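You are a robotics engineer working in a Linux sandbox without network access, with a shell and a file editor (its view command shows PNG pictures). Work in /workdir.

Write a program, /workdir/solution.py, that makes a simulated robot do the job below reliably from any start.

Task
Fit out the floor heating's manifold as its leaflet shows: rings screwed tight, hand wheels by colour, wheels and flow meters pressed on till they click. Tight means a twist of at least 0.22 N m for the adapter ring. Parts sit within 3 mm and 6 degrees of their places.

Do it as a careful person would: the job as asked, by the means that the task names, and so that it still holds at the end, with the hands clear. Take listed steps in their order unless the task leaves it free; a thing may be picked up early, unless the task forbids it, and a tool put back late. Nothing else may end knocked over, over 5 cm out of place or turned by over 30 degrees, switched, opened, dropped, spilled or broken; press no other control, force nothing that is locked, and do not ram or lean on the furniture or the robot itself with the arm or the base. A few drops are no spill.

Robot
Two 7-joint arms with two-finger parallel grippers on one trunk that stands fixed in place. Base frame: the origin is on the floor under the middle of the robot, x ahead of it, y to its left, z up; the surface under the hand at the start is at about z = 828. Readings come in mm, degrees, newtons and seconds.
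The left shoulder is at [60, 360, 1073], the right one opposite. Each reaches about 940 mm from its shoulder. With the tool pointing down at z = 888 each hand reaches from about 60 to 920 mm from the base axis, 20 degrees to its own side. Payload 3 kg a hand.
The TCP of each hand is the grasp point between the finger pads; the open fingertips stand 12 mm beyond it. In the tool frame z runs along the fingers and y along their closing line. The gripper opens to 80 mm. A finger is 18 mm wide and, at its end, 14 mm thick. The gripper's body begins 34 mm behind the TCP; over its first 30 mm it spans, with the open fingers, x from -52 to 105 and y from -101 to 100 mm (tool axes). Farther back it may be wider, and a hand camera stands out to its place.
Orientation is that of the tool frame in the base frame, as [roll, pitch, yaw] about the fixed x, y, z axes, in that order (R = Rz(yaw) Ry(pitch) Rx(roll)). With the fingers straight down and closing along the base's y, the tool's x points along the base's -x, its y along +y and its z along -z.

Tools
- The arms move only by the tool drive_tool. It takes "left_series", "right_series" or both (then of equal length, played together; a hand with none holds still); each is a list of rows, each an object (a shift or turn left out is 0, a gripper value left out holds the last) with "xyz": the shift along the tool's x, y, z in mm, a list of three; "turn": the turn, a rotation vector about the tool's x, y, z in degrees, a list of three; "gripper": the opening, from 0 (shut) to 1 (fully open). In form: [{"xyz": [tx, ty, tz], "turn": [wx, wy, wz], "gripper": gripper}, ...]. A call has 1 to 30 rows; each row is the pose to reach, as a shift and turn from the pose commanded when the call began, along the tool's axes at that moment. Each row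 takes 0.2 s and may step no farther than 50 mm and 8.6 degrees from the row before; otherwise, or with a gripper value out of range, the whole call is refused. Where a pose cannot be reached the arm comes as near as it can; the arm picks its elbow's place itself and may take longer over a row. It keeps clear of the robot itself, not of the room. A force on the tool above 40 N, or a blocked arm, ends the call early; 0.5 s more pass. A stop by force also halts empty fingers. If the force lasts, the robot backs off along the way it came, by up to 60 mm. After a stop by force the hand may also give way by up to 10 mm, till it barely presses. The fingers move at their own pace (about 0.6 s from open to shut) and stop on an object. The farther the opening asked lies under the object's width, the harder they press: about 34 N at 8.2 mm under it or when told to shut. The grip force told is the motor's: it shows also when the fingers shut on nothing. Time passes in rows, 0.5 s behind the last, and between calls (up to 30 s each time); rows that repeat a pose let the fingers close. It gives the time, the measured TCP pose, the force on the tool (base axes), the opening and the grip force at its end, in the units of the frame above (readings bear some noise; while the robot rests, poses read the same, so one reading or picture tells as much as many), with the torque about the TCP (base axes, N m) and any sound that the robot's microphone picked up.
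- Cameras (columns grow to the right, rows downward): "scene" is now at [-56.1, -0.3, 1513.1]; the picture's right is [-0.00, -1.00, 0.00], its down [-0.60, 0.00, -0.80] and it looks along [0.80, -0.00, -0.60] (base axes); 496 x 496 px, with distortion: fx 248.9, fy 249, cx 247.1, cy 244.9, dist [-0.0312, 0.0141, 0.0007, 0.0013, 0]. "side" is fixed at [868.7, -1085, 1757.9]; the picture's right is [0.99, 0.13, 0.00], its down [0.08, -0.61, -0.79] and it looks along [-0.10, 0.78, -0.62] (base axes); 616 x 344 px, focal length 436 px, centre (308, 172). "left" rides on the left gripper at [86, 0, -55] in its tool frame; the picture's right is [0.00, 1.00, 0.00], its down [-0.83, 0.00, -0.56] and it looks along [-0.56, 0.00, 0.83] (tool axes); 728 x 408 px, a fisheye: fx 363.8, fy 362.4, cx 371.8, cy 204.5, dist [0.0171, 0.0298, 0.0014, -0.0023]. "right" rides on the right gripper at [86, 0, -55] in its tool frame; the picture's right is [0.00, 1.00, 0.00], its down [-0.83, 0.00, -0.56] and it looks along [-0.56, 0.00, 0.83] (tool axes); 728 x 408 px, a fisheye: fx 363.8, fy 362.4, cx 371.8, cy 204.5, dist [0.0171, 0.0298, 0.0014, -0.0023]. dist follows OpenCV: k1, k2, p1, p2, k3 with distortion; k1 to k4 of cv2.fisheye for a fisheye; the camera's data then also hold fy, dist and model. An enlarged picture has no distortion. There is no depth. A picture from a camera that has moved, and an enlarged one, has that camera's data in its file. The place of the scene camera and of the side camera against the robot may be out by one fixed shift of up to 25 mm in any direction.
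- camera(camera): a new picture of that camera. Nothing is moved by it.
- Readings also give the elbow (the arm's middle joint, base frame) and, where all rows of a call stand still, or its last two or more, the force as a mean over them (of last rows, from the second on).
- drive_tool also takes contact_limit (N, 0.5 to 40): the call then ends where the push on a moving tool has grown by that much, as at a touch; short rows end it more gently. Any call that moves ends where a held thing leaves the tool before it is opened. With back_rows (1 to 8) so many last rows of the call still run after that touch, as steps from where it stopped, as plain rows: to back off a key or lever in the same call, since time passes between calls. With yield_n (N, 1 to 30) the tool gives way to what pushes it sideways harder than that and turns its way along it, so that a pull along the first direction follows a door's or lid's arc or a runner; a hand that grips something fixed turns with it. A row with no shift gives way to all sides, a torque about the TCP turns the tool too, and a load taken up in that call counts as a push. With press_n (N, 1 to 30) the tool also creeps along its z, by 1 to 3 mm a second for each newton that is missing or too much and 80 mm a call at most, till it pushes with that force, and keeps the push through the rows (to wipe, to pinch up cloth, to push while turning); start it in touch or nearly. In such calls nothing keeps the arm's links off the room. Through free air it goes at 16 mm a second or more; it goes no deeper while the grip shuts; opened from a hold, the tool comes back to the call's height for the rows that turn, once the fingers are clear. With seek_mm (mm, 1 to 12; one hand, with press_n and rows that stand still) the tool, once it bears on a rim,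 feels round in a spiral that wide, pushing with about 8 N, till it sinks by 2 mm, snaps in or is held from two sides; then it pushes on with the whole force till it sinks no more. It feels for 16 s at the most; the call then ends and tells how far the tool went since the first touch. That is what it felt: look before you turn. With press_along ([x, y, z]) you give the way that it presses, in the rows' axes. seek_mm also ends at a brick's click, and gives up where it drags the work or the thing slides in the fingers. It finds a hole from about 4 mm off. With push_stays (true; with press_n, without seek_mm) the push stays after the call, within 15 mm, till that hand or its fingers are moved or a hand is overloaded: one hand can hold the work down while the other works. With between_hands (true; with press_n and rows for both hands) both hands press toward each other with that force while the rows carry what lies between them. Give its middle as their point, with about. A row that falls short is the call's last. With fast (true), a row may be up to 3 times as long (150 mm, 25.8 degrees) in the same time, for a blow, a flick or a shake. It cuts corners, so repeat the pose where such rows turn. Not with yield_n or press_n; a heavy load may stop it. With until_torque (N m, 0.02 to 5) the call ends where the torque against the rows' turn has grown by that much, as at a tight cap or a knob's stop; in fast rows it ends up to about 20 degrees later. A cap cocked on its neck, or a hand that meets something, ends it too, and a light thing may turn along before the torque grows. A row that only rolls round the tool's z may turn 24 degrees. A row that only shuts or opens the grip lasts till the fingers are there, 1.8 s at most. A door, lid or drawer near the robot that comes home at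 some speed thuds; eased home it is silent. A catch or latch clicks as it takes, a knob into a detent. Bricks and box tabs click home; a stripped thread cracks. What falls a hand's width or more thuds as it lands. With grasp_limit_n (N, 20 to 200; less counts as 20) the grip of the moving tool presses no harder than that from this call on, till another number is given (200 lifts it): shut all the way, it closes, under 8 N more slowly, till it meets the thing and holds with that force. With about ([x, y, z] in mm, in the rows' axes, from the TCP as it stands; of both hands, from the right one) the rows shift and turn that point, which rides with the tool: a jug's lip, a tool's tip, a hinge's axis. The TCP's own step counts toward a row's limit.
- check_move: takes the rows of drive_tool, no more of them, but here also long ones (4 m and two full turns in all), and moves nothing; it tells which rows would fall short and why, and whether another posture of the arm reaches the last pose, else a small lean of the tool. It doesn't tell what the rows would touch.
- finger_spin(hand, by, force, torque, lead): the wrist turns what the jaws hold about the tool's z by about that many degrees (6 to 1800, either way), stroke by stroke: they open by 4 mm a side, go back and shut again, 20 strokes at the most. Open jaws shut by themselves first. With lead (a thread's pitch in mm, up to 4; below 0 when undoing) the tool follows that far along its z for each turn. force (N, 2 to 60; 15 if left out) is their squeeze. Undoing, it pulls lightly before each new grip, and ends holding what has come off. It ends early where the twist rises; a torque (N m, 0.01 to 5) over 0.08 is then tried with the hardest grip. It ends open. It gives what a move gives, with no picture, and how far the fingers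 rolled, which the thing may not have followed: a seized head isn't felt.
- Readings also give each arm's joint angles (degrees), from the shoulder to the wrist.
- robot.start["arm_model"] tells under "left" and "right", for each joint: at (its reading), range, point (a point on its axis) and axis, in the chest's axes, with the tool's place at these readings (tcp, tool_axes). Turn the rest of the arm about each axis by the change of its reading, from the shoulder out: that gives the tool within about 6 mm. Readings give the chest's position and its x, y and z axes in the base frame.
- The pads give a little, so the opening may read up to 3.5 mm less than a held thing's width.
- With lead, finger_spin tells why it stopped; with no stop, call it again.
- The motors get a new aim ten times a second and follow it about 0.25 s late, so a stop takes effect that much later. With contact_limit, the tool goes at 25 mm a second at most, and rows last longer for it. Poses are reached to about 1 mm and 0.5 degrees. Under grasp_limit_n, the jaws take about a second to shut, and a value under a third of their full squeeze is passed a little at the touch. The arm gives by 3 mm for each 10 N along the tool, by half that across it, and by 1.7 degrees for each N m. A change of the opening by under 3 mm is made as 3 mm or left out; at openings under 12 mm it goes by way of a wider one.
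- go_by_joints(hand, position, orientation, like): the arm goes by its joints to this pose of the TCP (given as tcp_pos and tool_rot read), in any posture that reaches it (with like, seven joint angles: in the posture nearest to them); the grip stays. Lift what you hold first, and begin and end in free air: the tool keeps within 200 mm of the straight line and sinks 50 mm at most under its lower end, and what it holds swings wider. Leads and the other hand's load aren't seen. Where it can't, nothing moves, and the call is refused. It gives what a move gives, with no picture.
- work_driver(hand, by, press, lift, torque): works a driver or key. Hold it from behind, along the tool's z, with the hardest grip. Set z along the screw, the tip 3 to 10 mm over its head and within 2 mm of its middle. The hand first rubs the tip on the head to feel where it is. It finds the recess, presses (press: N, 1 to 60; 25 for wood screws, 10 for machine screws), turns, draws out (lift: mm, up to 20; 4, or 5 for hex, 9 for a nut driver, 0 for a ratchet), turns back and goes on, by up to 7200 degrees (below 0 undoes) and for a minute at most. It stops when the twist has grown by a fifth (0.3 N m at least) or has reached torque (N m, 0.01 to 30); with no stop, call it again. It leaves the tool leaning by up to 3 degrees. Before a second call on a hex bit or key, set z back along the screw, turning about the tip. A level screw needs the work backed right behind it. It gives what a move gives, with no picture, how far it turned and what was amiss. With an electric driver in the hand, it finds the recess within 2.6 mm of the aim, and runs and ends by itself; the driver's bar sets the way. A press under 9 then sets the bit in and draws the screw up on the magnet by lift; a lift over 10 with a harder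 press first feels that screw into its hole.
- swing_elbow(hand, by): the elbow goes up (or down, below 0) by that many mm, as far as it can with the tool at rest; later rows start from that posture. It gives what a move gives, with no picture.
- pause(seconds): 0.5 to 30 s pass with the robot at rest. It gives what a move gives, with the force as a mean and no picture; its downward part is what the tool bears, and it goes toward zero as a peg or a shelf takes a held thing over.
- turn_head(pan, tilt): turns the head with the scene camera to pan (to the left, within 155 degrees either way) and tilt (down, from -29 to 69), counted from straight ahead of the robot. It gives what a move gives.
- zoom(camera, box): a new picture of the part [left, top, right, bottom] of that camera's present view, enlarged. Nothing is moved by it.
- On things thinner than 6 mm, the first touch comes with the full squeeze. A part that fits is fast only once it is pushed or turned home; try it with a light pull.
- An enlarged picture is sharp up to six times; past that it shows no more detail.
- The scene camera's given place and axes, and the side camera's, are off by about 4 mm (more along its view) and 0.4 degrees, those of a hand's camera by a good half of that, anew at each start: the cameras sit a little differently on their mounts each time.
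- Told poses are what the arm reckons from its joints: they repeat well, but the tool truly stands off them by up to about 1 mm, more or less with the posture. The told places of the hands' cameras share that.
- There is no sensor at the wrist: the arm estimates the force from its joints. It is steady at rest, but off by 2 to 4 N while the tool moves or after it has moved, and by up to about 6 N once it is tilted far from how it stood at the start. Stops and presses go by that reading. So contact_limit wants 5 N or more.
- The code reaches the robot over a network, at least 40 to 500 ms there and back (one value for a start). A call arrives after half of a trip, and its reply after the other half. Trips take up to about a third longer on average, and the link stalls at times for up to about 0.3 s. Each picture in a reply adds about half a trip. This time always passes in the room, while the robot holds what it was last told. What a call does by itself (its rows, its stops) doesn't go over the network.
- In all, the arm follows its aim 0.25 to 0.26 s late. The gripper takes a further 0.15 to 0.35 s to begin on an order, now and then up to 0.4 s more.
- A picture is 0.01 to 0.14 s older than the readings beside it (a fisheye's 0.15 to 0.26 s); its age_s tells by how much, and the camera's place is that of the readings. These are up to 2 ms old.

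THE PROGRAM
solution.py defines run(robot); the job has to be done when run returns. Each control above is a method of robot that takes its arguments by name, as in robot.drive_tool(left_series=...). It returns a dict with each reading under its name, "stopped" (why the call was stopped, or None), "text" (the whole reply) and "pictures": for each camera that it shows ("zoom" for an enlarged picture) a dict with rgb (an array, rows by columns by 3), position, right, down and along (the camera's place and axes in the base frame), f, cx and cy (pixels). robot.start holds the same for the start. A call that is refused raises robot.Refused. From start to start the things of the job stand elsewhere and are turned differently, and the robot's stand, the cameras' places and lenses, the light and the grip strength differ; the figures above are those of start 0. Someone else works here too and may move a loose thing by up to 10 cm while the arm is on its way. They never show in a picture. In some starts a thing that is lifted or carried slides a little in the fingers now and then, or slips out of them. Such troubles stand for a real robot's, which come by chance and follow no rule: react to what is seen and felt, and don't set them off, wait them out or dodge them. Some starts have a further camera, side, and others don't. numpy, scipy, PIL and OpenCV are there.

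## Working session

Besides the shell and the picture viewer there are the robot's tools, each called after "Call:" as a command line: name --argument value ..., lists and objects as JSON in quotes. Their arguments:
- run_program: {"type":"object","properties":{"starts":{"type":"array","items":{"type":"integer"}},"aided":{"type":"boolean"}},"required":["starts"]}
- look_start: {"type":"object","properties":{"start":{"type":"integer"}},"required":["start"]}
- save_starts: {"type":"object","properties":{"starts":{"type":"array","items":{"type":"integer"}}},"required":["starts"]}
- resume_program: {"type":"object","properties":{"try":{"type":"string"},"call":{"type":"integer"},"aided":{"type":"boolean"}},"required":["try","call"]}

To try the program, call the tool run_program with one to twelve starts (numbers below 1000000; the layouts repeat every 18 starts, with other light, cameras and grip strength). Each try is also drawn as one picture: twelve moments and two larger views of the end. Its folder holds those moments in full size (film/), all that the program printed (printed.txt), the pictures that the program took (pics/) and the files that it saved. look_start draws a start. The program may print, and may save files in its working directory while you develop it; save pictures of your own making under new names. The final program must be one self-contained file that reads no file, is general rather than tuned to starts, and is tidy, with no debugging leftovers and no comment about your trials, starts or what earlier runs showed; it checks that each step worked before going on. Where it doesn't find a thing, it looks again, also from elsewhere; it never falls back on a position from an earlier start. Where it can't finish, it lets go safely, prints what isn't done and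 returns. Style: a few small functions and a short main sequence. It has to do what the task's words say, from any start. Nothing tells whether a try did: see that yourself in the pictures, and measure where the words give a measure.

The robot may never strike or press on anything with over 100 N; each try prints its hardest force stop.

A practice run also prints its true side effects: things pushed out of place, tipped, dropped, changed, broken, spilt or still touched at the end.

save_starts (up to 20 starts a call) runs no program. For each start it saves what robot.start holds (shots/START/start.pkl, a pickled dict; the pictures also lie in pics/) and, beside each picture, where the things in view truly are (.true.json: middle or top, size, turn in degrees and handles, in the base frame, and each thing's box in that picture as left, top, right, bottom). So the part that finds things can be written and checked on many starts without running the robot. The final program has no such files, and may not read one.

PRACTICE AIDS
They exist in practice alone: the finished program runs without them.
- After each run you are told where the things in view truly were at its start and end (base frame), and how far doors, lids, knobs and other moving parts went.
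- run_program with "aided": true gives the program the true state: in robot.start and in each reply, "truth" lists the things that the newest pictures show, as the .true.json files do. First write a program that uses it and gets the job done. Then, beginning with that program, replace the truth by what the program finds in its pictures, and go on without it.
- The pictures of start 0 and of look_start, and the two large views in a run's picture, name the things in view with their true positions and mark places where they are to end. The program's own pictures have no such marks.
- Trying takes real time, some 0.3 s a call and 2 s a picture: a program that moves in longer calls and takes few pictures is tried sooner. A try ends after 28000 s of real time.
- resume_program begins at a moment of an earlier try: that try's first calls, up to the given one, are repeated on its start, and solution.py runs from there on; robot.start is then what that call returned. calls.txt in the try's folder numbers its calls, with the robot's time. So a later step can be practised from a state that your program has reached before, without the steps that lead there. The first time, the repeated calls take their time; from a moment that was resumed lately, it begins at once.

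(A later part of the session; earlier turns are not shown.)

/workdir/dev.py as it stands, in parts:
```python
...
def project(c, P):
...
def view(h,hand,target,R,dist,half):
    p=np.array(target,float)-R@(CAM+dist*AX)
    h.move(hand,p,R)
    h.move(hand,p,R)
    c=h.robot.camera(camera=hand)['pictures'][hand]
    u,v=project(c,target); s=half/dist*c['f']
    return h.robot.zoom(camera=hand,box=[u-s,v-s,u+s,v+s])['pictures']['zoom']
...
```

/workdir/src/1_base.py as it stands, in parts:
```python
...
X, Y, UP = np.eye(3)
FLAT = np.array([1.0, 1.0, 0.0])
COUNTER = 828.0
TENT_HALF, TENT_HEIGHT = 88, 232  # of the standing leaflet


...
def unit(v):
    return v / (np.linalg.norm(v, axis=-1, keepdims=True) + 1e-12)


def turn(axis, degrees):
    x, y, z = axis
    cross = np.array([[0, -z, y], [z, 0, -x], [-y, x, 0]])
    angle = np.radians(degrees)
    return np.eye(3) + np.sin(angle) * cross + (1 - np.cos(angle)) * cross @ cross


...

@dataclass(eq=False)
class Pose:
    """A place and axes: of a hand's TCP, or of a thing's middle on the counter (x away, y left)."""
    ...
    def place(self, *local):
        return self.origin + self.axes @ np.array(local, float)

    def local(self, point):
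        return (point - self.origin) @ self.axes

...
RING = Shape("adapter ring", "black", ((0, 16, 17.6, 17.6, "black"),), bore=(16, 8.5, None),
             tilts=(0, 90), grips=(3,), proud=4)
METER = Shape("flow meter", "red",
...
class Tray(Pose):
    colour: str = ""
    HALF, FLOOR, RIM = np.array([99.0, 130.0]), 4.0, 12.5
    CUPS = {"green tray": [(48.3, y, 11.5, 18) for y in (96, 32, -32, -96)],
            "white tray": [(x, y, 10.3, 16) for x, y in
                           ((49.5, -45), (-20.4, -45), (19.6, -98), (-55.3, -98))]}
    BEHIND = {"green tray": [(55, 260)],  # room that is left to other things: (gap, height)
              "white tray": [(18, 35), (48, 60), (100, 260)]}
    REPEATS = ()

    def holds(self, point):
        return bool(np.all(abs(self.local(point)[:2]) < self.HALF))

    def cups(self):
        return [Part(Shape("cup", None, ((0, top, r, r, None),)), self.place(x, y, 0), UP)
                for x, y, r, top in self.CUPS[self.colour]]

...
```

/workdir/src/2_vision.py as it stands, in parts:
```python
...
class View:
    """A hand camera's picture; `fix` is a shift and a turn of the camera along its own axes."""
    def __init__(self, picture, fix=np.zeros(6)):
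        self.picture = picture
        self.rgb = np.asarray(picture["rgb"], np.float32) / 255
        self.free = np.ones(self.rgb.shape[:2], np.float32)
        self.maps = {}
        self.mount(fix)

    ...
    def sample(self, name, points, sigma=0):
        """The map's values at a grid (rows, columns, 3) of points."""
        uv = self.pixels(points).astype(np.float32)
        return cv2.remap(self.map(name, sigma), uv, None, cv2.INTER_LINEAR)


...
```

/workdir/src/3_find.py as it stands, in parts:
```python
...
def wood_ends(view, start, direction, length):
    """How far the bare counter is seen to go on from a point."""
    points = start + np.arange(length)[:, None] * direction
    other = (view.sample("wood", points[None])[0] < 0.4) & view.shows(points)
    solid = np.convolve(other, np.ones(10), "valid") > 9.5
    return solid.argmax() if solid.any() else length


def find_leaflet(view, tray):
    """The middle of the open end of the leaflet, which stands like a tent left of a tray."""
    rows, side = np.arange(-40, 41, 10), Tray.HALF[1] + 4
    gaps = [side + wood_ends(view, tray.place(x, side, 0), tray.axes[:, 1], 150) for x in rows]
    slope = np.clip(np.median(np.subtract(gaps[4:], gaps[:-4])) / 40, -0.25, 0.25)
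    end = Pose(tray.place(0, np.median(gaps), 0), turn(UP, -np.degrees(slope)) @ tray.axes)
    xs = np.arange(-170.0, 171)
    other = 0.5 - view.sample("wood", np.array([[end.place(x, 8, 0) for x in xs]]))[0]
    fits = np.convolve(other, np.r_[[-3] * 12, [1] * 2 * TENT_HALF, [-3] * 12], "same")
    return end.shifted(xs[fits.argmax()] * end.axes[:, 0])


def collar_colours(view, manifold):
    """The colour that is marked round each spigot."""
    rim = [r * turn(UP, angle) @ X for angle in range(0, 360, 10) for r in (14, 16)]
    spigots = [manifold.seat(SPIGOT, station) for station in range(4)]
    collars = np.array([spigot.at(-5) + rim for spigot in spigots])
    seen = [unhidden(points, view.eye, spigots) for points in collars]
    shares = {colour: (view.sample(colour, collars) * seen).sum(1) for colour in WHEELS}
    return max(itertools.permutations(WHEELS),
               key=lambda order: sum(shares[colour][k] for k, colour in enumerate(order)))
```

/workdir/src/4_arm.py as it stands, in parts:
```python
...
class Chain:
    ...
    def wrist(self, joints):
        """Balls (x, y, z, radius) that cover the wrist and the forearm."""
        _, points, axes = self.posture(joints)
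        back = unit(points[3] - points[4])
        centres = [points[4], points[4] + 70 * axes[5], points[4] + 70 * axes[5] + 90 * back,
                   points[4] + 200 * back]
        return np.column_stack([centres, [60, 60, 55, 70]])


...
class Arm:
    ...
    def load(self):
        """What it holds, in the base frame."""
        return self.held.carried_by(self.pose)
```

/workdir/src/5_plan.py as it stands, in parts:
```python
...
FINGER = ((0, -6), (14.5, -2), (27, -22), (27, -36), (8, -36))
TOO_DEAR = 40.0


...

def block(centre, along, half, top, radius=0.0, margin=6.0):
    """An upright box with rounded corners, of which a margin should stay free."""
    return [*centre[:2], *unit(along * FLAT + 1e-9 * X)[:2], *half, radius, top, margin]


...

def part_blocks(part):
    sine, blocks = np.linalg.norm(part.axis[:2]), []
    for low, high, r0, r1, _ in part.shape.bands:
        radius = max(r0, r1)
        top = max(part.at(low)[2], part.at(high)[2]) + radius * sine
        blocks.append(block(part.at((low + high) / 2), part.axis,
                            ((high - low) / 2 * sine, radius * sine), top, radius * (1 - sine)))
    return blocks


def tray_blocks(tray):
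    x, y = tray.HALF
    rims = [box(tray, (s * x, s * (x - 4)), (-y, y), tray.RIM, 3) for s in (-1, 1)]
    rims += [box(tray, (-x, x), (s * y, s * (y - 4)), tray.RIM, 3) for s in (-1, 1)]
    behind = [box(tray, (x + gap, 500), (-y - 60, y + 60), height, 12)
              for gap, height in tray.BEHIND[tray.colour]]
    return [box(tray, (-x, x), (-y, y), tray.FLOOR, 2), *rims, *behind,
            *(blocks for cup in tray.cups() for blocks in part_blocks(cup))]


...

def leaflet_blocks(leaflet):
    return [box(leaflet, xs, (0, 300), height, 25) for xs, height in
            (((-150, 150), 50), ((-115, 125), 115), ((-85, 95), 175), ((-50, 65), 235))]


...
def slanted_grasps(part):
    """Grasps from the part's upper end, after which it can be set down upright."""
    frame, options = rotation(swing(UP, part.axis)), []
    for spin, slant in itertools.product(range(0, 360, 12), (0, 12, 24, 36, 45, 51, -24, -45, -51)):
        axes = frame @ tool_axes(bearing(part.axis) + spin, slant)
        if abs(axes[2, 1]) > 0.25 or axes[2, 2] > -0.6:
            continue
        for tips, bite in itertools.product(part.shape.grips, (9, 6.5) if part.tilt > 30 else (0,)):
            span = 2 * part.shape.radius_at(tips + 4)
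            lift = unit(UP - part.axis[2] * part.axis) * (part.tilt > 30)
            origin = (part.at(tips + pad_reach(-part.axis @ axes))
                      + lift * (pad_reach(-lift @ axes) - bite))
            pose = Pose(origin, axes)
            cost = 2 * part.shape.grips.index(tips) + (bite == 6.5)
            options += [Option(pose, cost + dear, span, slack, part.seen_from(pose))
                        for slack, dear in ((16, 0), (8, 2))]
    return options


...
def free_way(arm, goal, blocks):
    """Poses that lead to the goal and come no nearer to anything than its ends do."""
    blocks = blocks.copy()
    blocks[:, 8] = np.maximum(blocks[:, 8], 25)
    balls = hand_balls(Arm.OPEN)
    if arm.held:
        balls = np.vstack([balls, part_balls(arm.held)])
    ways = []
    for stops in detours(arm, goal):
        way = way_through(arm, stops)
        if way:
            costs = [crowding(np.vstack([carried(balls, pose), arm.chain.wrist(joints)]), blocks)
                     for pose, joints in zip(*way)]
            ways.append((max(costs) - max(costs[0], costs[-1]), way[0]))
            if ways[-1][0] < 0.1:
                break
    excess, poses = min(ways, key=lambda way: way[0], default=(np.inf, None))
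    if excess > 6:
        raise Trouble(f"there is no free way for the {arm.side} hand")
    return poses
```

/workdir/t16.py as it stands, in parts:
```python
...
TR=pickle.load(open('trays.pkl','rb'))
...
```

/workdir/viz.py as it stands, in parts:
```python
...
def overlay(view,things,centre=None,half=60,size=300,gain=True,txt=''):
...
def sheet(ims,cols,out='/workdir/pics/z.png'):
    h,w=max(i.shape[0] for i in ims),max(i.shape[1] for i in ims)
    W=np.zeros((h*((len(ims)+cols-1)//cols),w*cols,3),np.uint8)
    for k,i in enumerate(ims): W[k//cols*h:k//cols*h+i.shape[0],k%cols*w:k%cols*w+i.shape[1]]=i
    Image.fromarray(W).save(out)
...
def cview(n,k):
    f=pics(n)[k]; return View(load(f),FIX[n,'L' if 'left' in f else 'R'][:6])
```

View /workdir/pics/z.png

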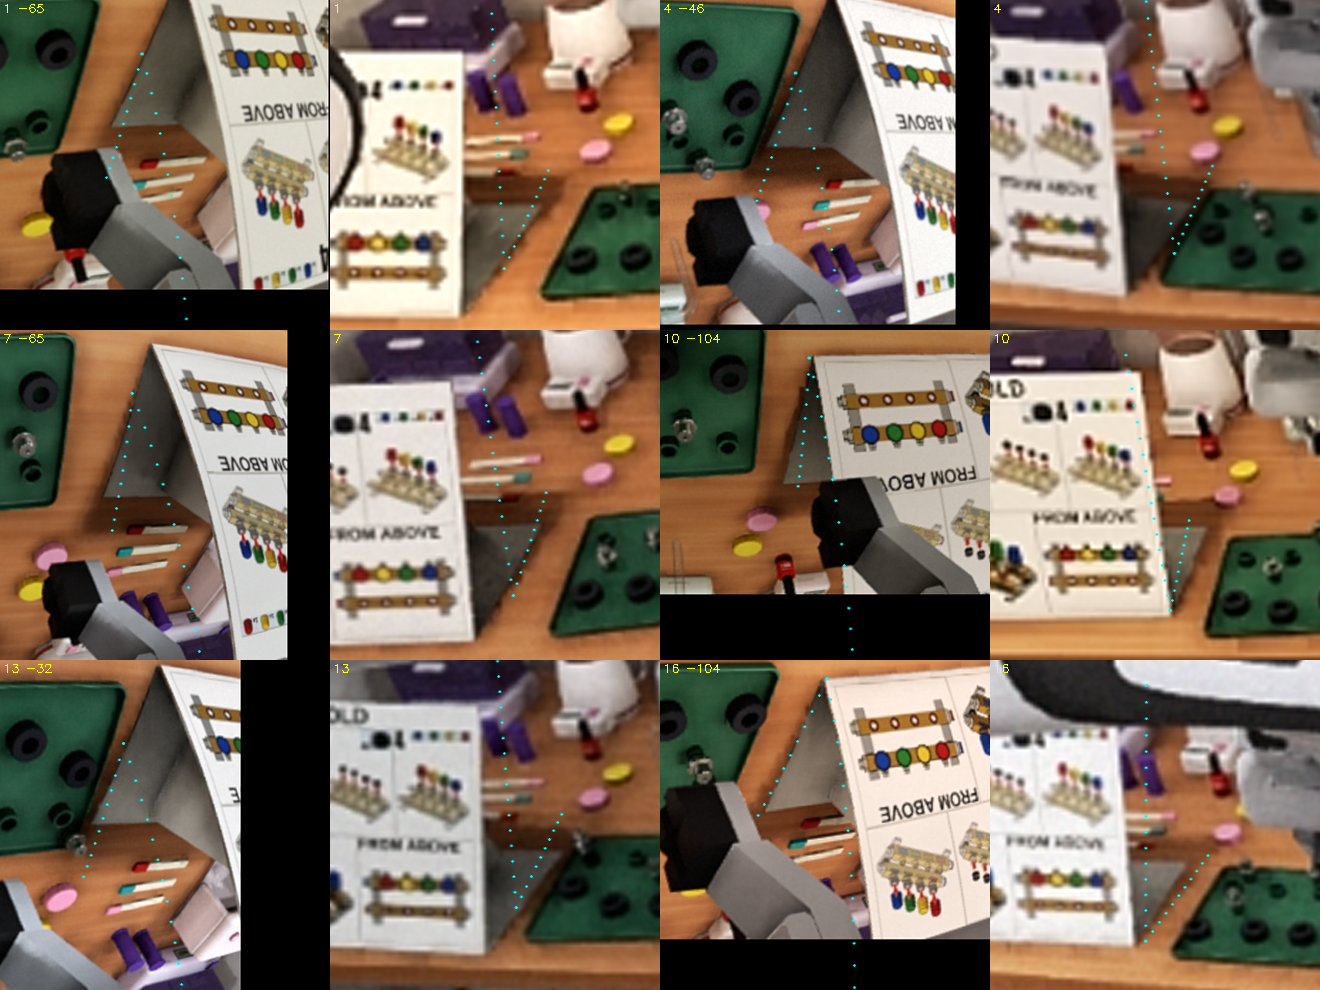

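```bash
cd /workdir && python3 - <<'E'
s=open('/workdir/src/3_find.py').read()
old=s[s.index('def find_leaflet'):s.index('def collar_colours')]
new='''def find_leaflet(view, tray):
    """The nearest corner of the foot of the leaflet's easel, which stands left of a tray."""
    rows, side = np.arange(-40, 41, 10), Tray.HALF[1] + 4
    gaps = [side + wood_ends(view, tray.place(x, side, 0), tray.axes[:, 1], 150) for x in rows]
    slope = np.clip(np.median(np.subtract(gaps[4:], gaps[:-4])) / 40, -0.25, 0.25)
    edge = Pose(tray.place(0, np.median(gaps), 0), turn(UP, np.degrees(slope)) @ tray.axes)
    line = np.array([edge.place(x, 8, 0) for x in range(-165, 165)])
    hidden = 1 - view.free.flat[0] * 0 - view.sample("free", line[None])[0]
    other = 0.5 - view.sample("wood", line[None])[0] - 0.5 * hidden
    fits = np.convolve(other, np.r_[[-3] * 12, [1] * 192, [-3] * 12], "valid")
    return replace(edge, origin=line[fits.argmax() + 12] - 8 * edge.axes[:, 1])


'''.replace("1 - view.free.flat[0] * 0 - view","1 - view")
s=s.replace(old,new)
open('/workdir/src/3_find.py','w').write(s)
s=open('/workdir/src/2_vision.py').read()
s=s.replace("        self.maps = {}\n","        self.maps = {(\"free\", 0): self.free}\n")
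open('/workdir/src/2_vision.py','w').write(s)
s=open('/workdir/src/1_base.py').read()
s=s.replace('TENT_HALF, TENT_HEIGHT = 88, 232  # of the standing leaflet\n','')
old=s[s.index('    BEHIND = {'):s.index('    REPEATS = ()')]
s=s.replace(old,'''    BEHIND = {  # room that is left to the things behind it: gap, left end, height
        "green tray": [(55, 55, 260), (40, 300, 25), (125, 300, 260)],
        "white tray": [(18, 190, 35), (48, 190, 60), (100, 190, 260)]}
''')
s=s.replace('grips=(3,)','grips=(3, 10)')
open('/workdir/src/1_base.py','w').write(s)
s=open('/workdir/src/5_plan.py').read()
old=s[s.index('def block('):s.index('def part_blocks')]
s=s.replace(old,'''def block(centre, along, half, top, radius=0.0, margin=6.0, slope=0.0):
    """An upright box with rounded corners, of which a margin should stay free."""
    return [*centre[:2], *unit(along * FLAT + 1e-9 * X)[:2], *half, radius, top, margin, slope]


def box(stand, xs, ys, height, margin=6.0, slope=0.0):
    return block(stand.place(np.mean(xs), np.mean(ys), 0), stand.axes[:, 0],
                 (np.ptp(xs) / 2, np.ptp(ys) / 2), COUNTER + height, 0.0, margin, slope)


''')
s=s.replace('''(-y - 60, y + 60), height, 12)
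              for gap, height in''','''(-y - 60, left), height, 12)
              for gap, left, height in''')
old=s[s.index('def leaflet_blocks'):s.index('@dataclass(eq=False)\nclass Option')]
s=s.replace(old,'''def leaflet_blocks(corner):
    return [box(corner, (0, 152), (0, 400), 255, 16, 1.7), box(corner, (0, 192), (0, 400), 5),
            box(corner, (152, 192), (50, 400), 120, 16)]


def gaps(balls, blocks):
    """How far each ball is from each block."""
    x, y, dx, dy, long, wide, radius, top, _, slope = blocks.T
    x, y = balls[:, :1] - x, balls[:, 1:2] - y
    along, across = x * dx + y * dy, abs(y * dx - x * dy) - wide
    over = (balls[:, 2:3] - top + slope * np.maximum(long - along, 0)) / np.hypot(1, slope)
    return apart(apart(abs(along) - long, across) - radius, over) - balls[:, 3:]


def apart(a, b):
    return np.where((a > 0) & (b > 0), np.hypot(a, b), np.maximum(a, b))


def crowding(balls, blocks):
    """The cost of coming as near to the blocks as the balls do."""
    blocks = blocks[blocks[:, TOP] + 2 * blocks[:, MARGIN] > (balls[:, 2] - balls[:, 3]).min()]
    lack = np.maximum(1 - gaps(balls, blocks).min(0) / blocks[:, MARGIN], 0)
    return float(np.sum(6 * lack ** 2 + 60 * np.maximum(lack - 1, 0)))


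''')
s=s.replace("TOO_DEAR = 40.0\n","TOP, MARGIN = 7, 8  # columns of a block\nTOO_DEAR = 40.0\n")
s=s.replace("blocks[:, 8] = np.maximum(blocks[:, 8], 25)","blocks[:, MARGIN] = 25")
s=s.replace("cost = 2 * part.shape.grips.index(tips)","cost = 3 * part.shape.grips.index(tips)")
open('/workdir/src/5_plan.py','w').write(s)
s=open('/workdir/src/4_arm.py').read()
s=s.replace("[60, 60, 55, 70]","[66, 66, 60, 72]")
open('/workdir/src/4_arm.py','w').write(s)
E
cat > t18.py <<'E'
from t16 import *
import dev
ims=[]
for n in range(18):
    G=Tray(*TR[n,'green tray'],colour='green tray'); l=find_leaflet(cview(n,2),G); v=cview(n,0);l2=find_leaflet(v,G)
    print(n,G.local(l.origin).round()[:2],G.local(l2.origin).round()[:2],end=';')
    if n%3!=1: continue
    P=np.array([l.place(t,0,255-1.7*(152-t)) for t in np.linspace(0,152,20)]+[l.place(x,0,0) for x in range(0,193,16)])
    ims.append(overlay(v,[P],l.place(90,0,90),170,300,gain=False,txt=f'{n}'))
    p=load(f'data/{n}/pics/000_scene.png'); v=View(p); v.pixels=lambda P,p=p:dev.project(p,P)
    ims.append(overlay(v,[P],l.place(90,0,110),240,300,gain=False,txt=str(n)))
sheet(ims,4)
E
python3 t18.py; export OMP_NUM_THREADS=1; (python3 t16.py 2 4 8 > /tmp/a.txt & sleep 3; python3 t16.py 13 14 17 > /tmp/b.txt; wait); echo; cat /tmp/a.txt /tmp/b.txt
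```

```text
0 [-98. 179.] [-98. 180.];1 [-114.  212.] [-112.  213.];2 [-126.  174.] [-122.  170.];3 [-81. 196.] [-81. 196.];4 [-115.  167.] [-117.  168.];5 [-71. 201.] [-71. 202.];6 [-77. 169.] [-77. 171.];7 [-87. 217.] [-86. 217.];8 [-101.  190.] [-101.  189.];9 [-91. 230.] [-90. 229.];10 [-51. 186.] [-50. 183.];11 [-117.  212.] [-116.  212.];12 [-71. 215.] [-72. 215.];13 [-112.  169.] [-113.  172.];14 [-101.  212.] [-99. 215.];15 [-44. 214.] [-43. 214.];16 [-79. 189.] [-76. 190.];17 [-60. 162.] [-60. 163.];
2  2.6(h-12,s24) 1.3(h-12,s12) 1.2(h-12,s12) 1.5(h60,s12) | 1.4(h-0,s24) 0.5(h-12,s12) 0.6(h-72,s12) 5.4(h60,s12) | 0.0(h12,s-0) 0.0(h-0,s-0) 0.1(h-24,s-0) 0.1(h-0,s-0) | 0.9(h-0,s-0) 0.9(h-12,s-0) 0.9(h-12,s-0) pinch 12.7(h-18,s-180) | 18
4  1.2(h-0,s12) 1.2(h-0,s12) 1.2(h-0,s12) 1.3(h-24,s12) | 0.0(h-0,s-0) 0.0(h-0,s-0) 0.2(h-60,s-0) 1.1(h60,s12) | 1.4(h-0,s24) 0.4(h-0,s12) 0.4(h12,s12) 0.4(h12,s12) | 18.2(h60,s51) 14.3(h144,s51) pinch 10.8(h11,s97) pinch 9.4(h-7,s180) | 12
8  1.2(h-0,s12) 1.2(h-0,s12) 1.3(h48,s12) 2.9(h96,s12) | 0.1(h-0,s-0) 0.0(h-0,s-0) 0.3(h72,s-0) 0.3(h-72,s-0) | 3.1(h12,s36) 1.4(h-24,s24) 0.4(h12,s12) 0.0(h12,s-0) | 4.0(h12,s36) 9.6(h-130,s45) 13.4(h101,s45) 35.1(h122,s51) | 14
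13  1.2(h-0,s12) 1.2(h-0,s12) 1.2(h-0,s12) 25.8(h-120,s-51) | 0.0(h-0,s-0) 0.0(h12,s-0) 0.2(h-60,s-0) 1.3(h96,s12) | 1.4(h24,s24) 1.3(h60,s12) 0.4(h12,s12) 0.4(h12,s12) | 0.9(h-0,s12) 0.9(h-0,s-0) 0.9(h12,s-0) pinch 3.2(h-40,s-180) | 17
14  3.0(h-0,s24) 2.0(h-12,s12) 1.2(h-12,s12) 1.2(h-12,s12) | 1.8(h-0,s24) 0.9(h-12,s12) 0.6(h-72,s12) 4.5(h24,s-0) | 0.4(h-12,s12) 0.1(h-36,s-0) 0.1(h-0,s-0) 0.1(h-0,s-0) | 0.9(h-12,s12) 13.2(h-169,s51) 18.4(h-162,s45) pinch 4.0(h15,s-97) | 14
17  1.2(h-0,s12) 1.2(h-0,s12) 1.2(h-0,s12) 1.5(h-36,s12) | 0.0(h-0,s-0) 0.0(h-0,s-0) 0.3(h-72,s-0) 1.1(h84,s-0) | 1.4(h12,s24) 0.9(h-60,s12) 0.4(h-12,s12) 0.4(h12,s12) | 0.9(h-0,s-0) 0.9(h-0,s-0) 10.1(h-30,s51) pinch 3.0(h-9,s-180) | 15
```

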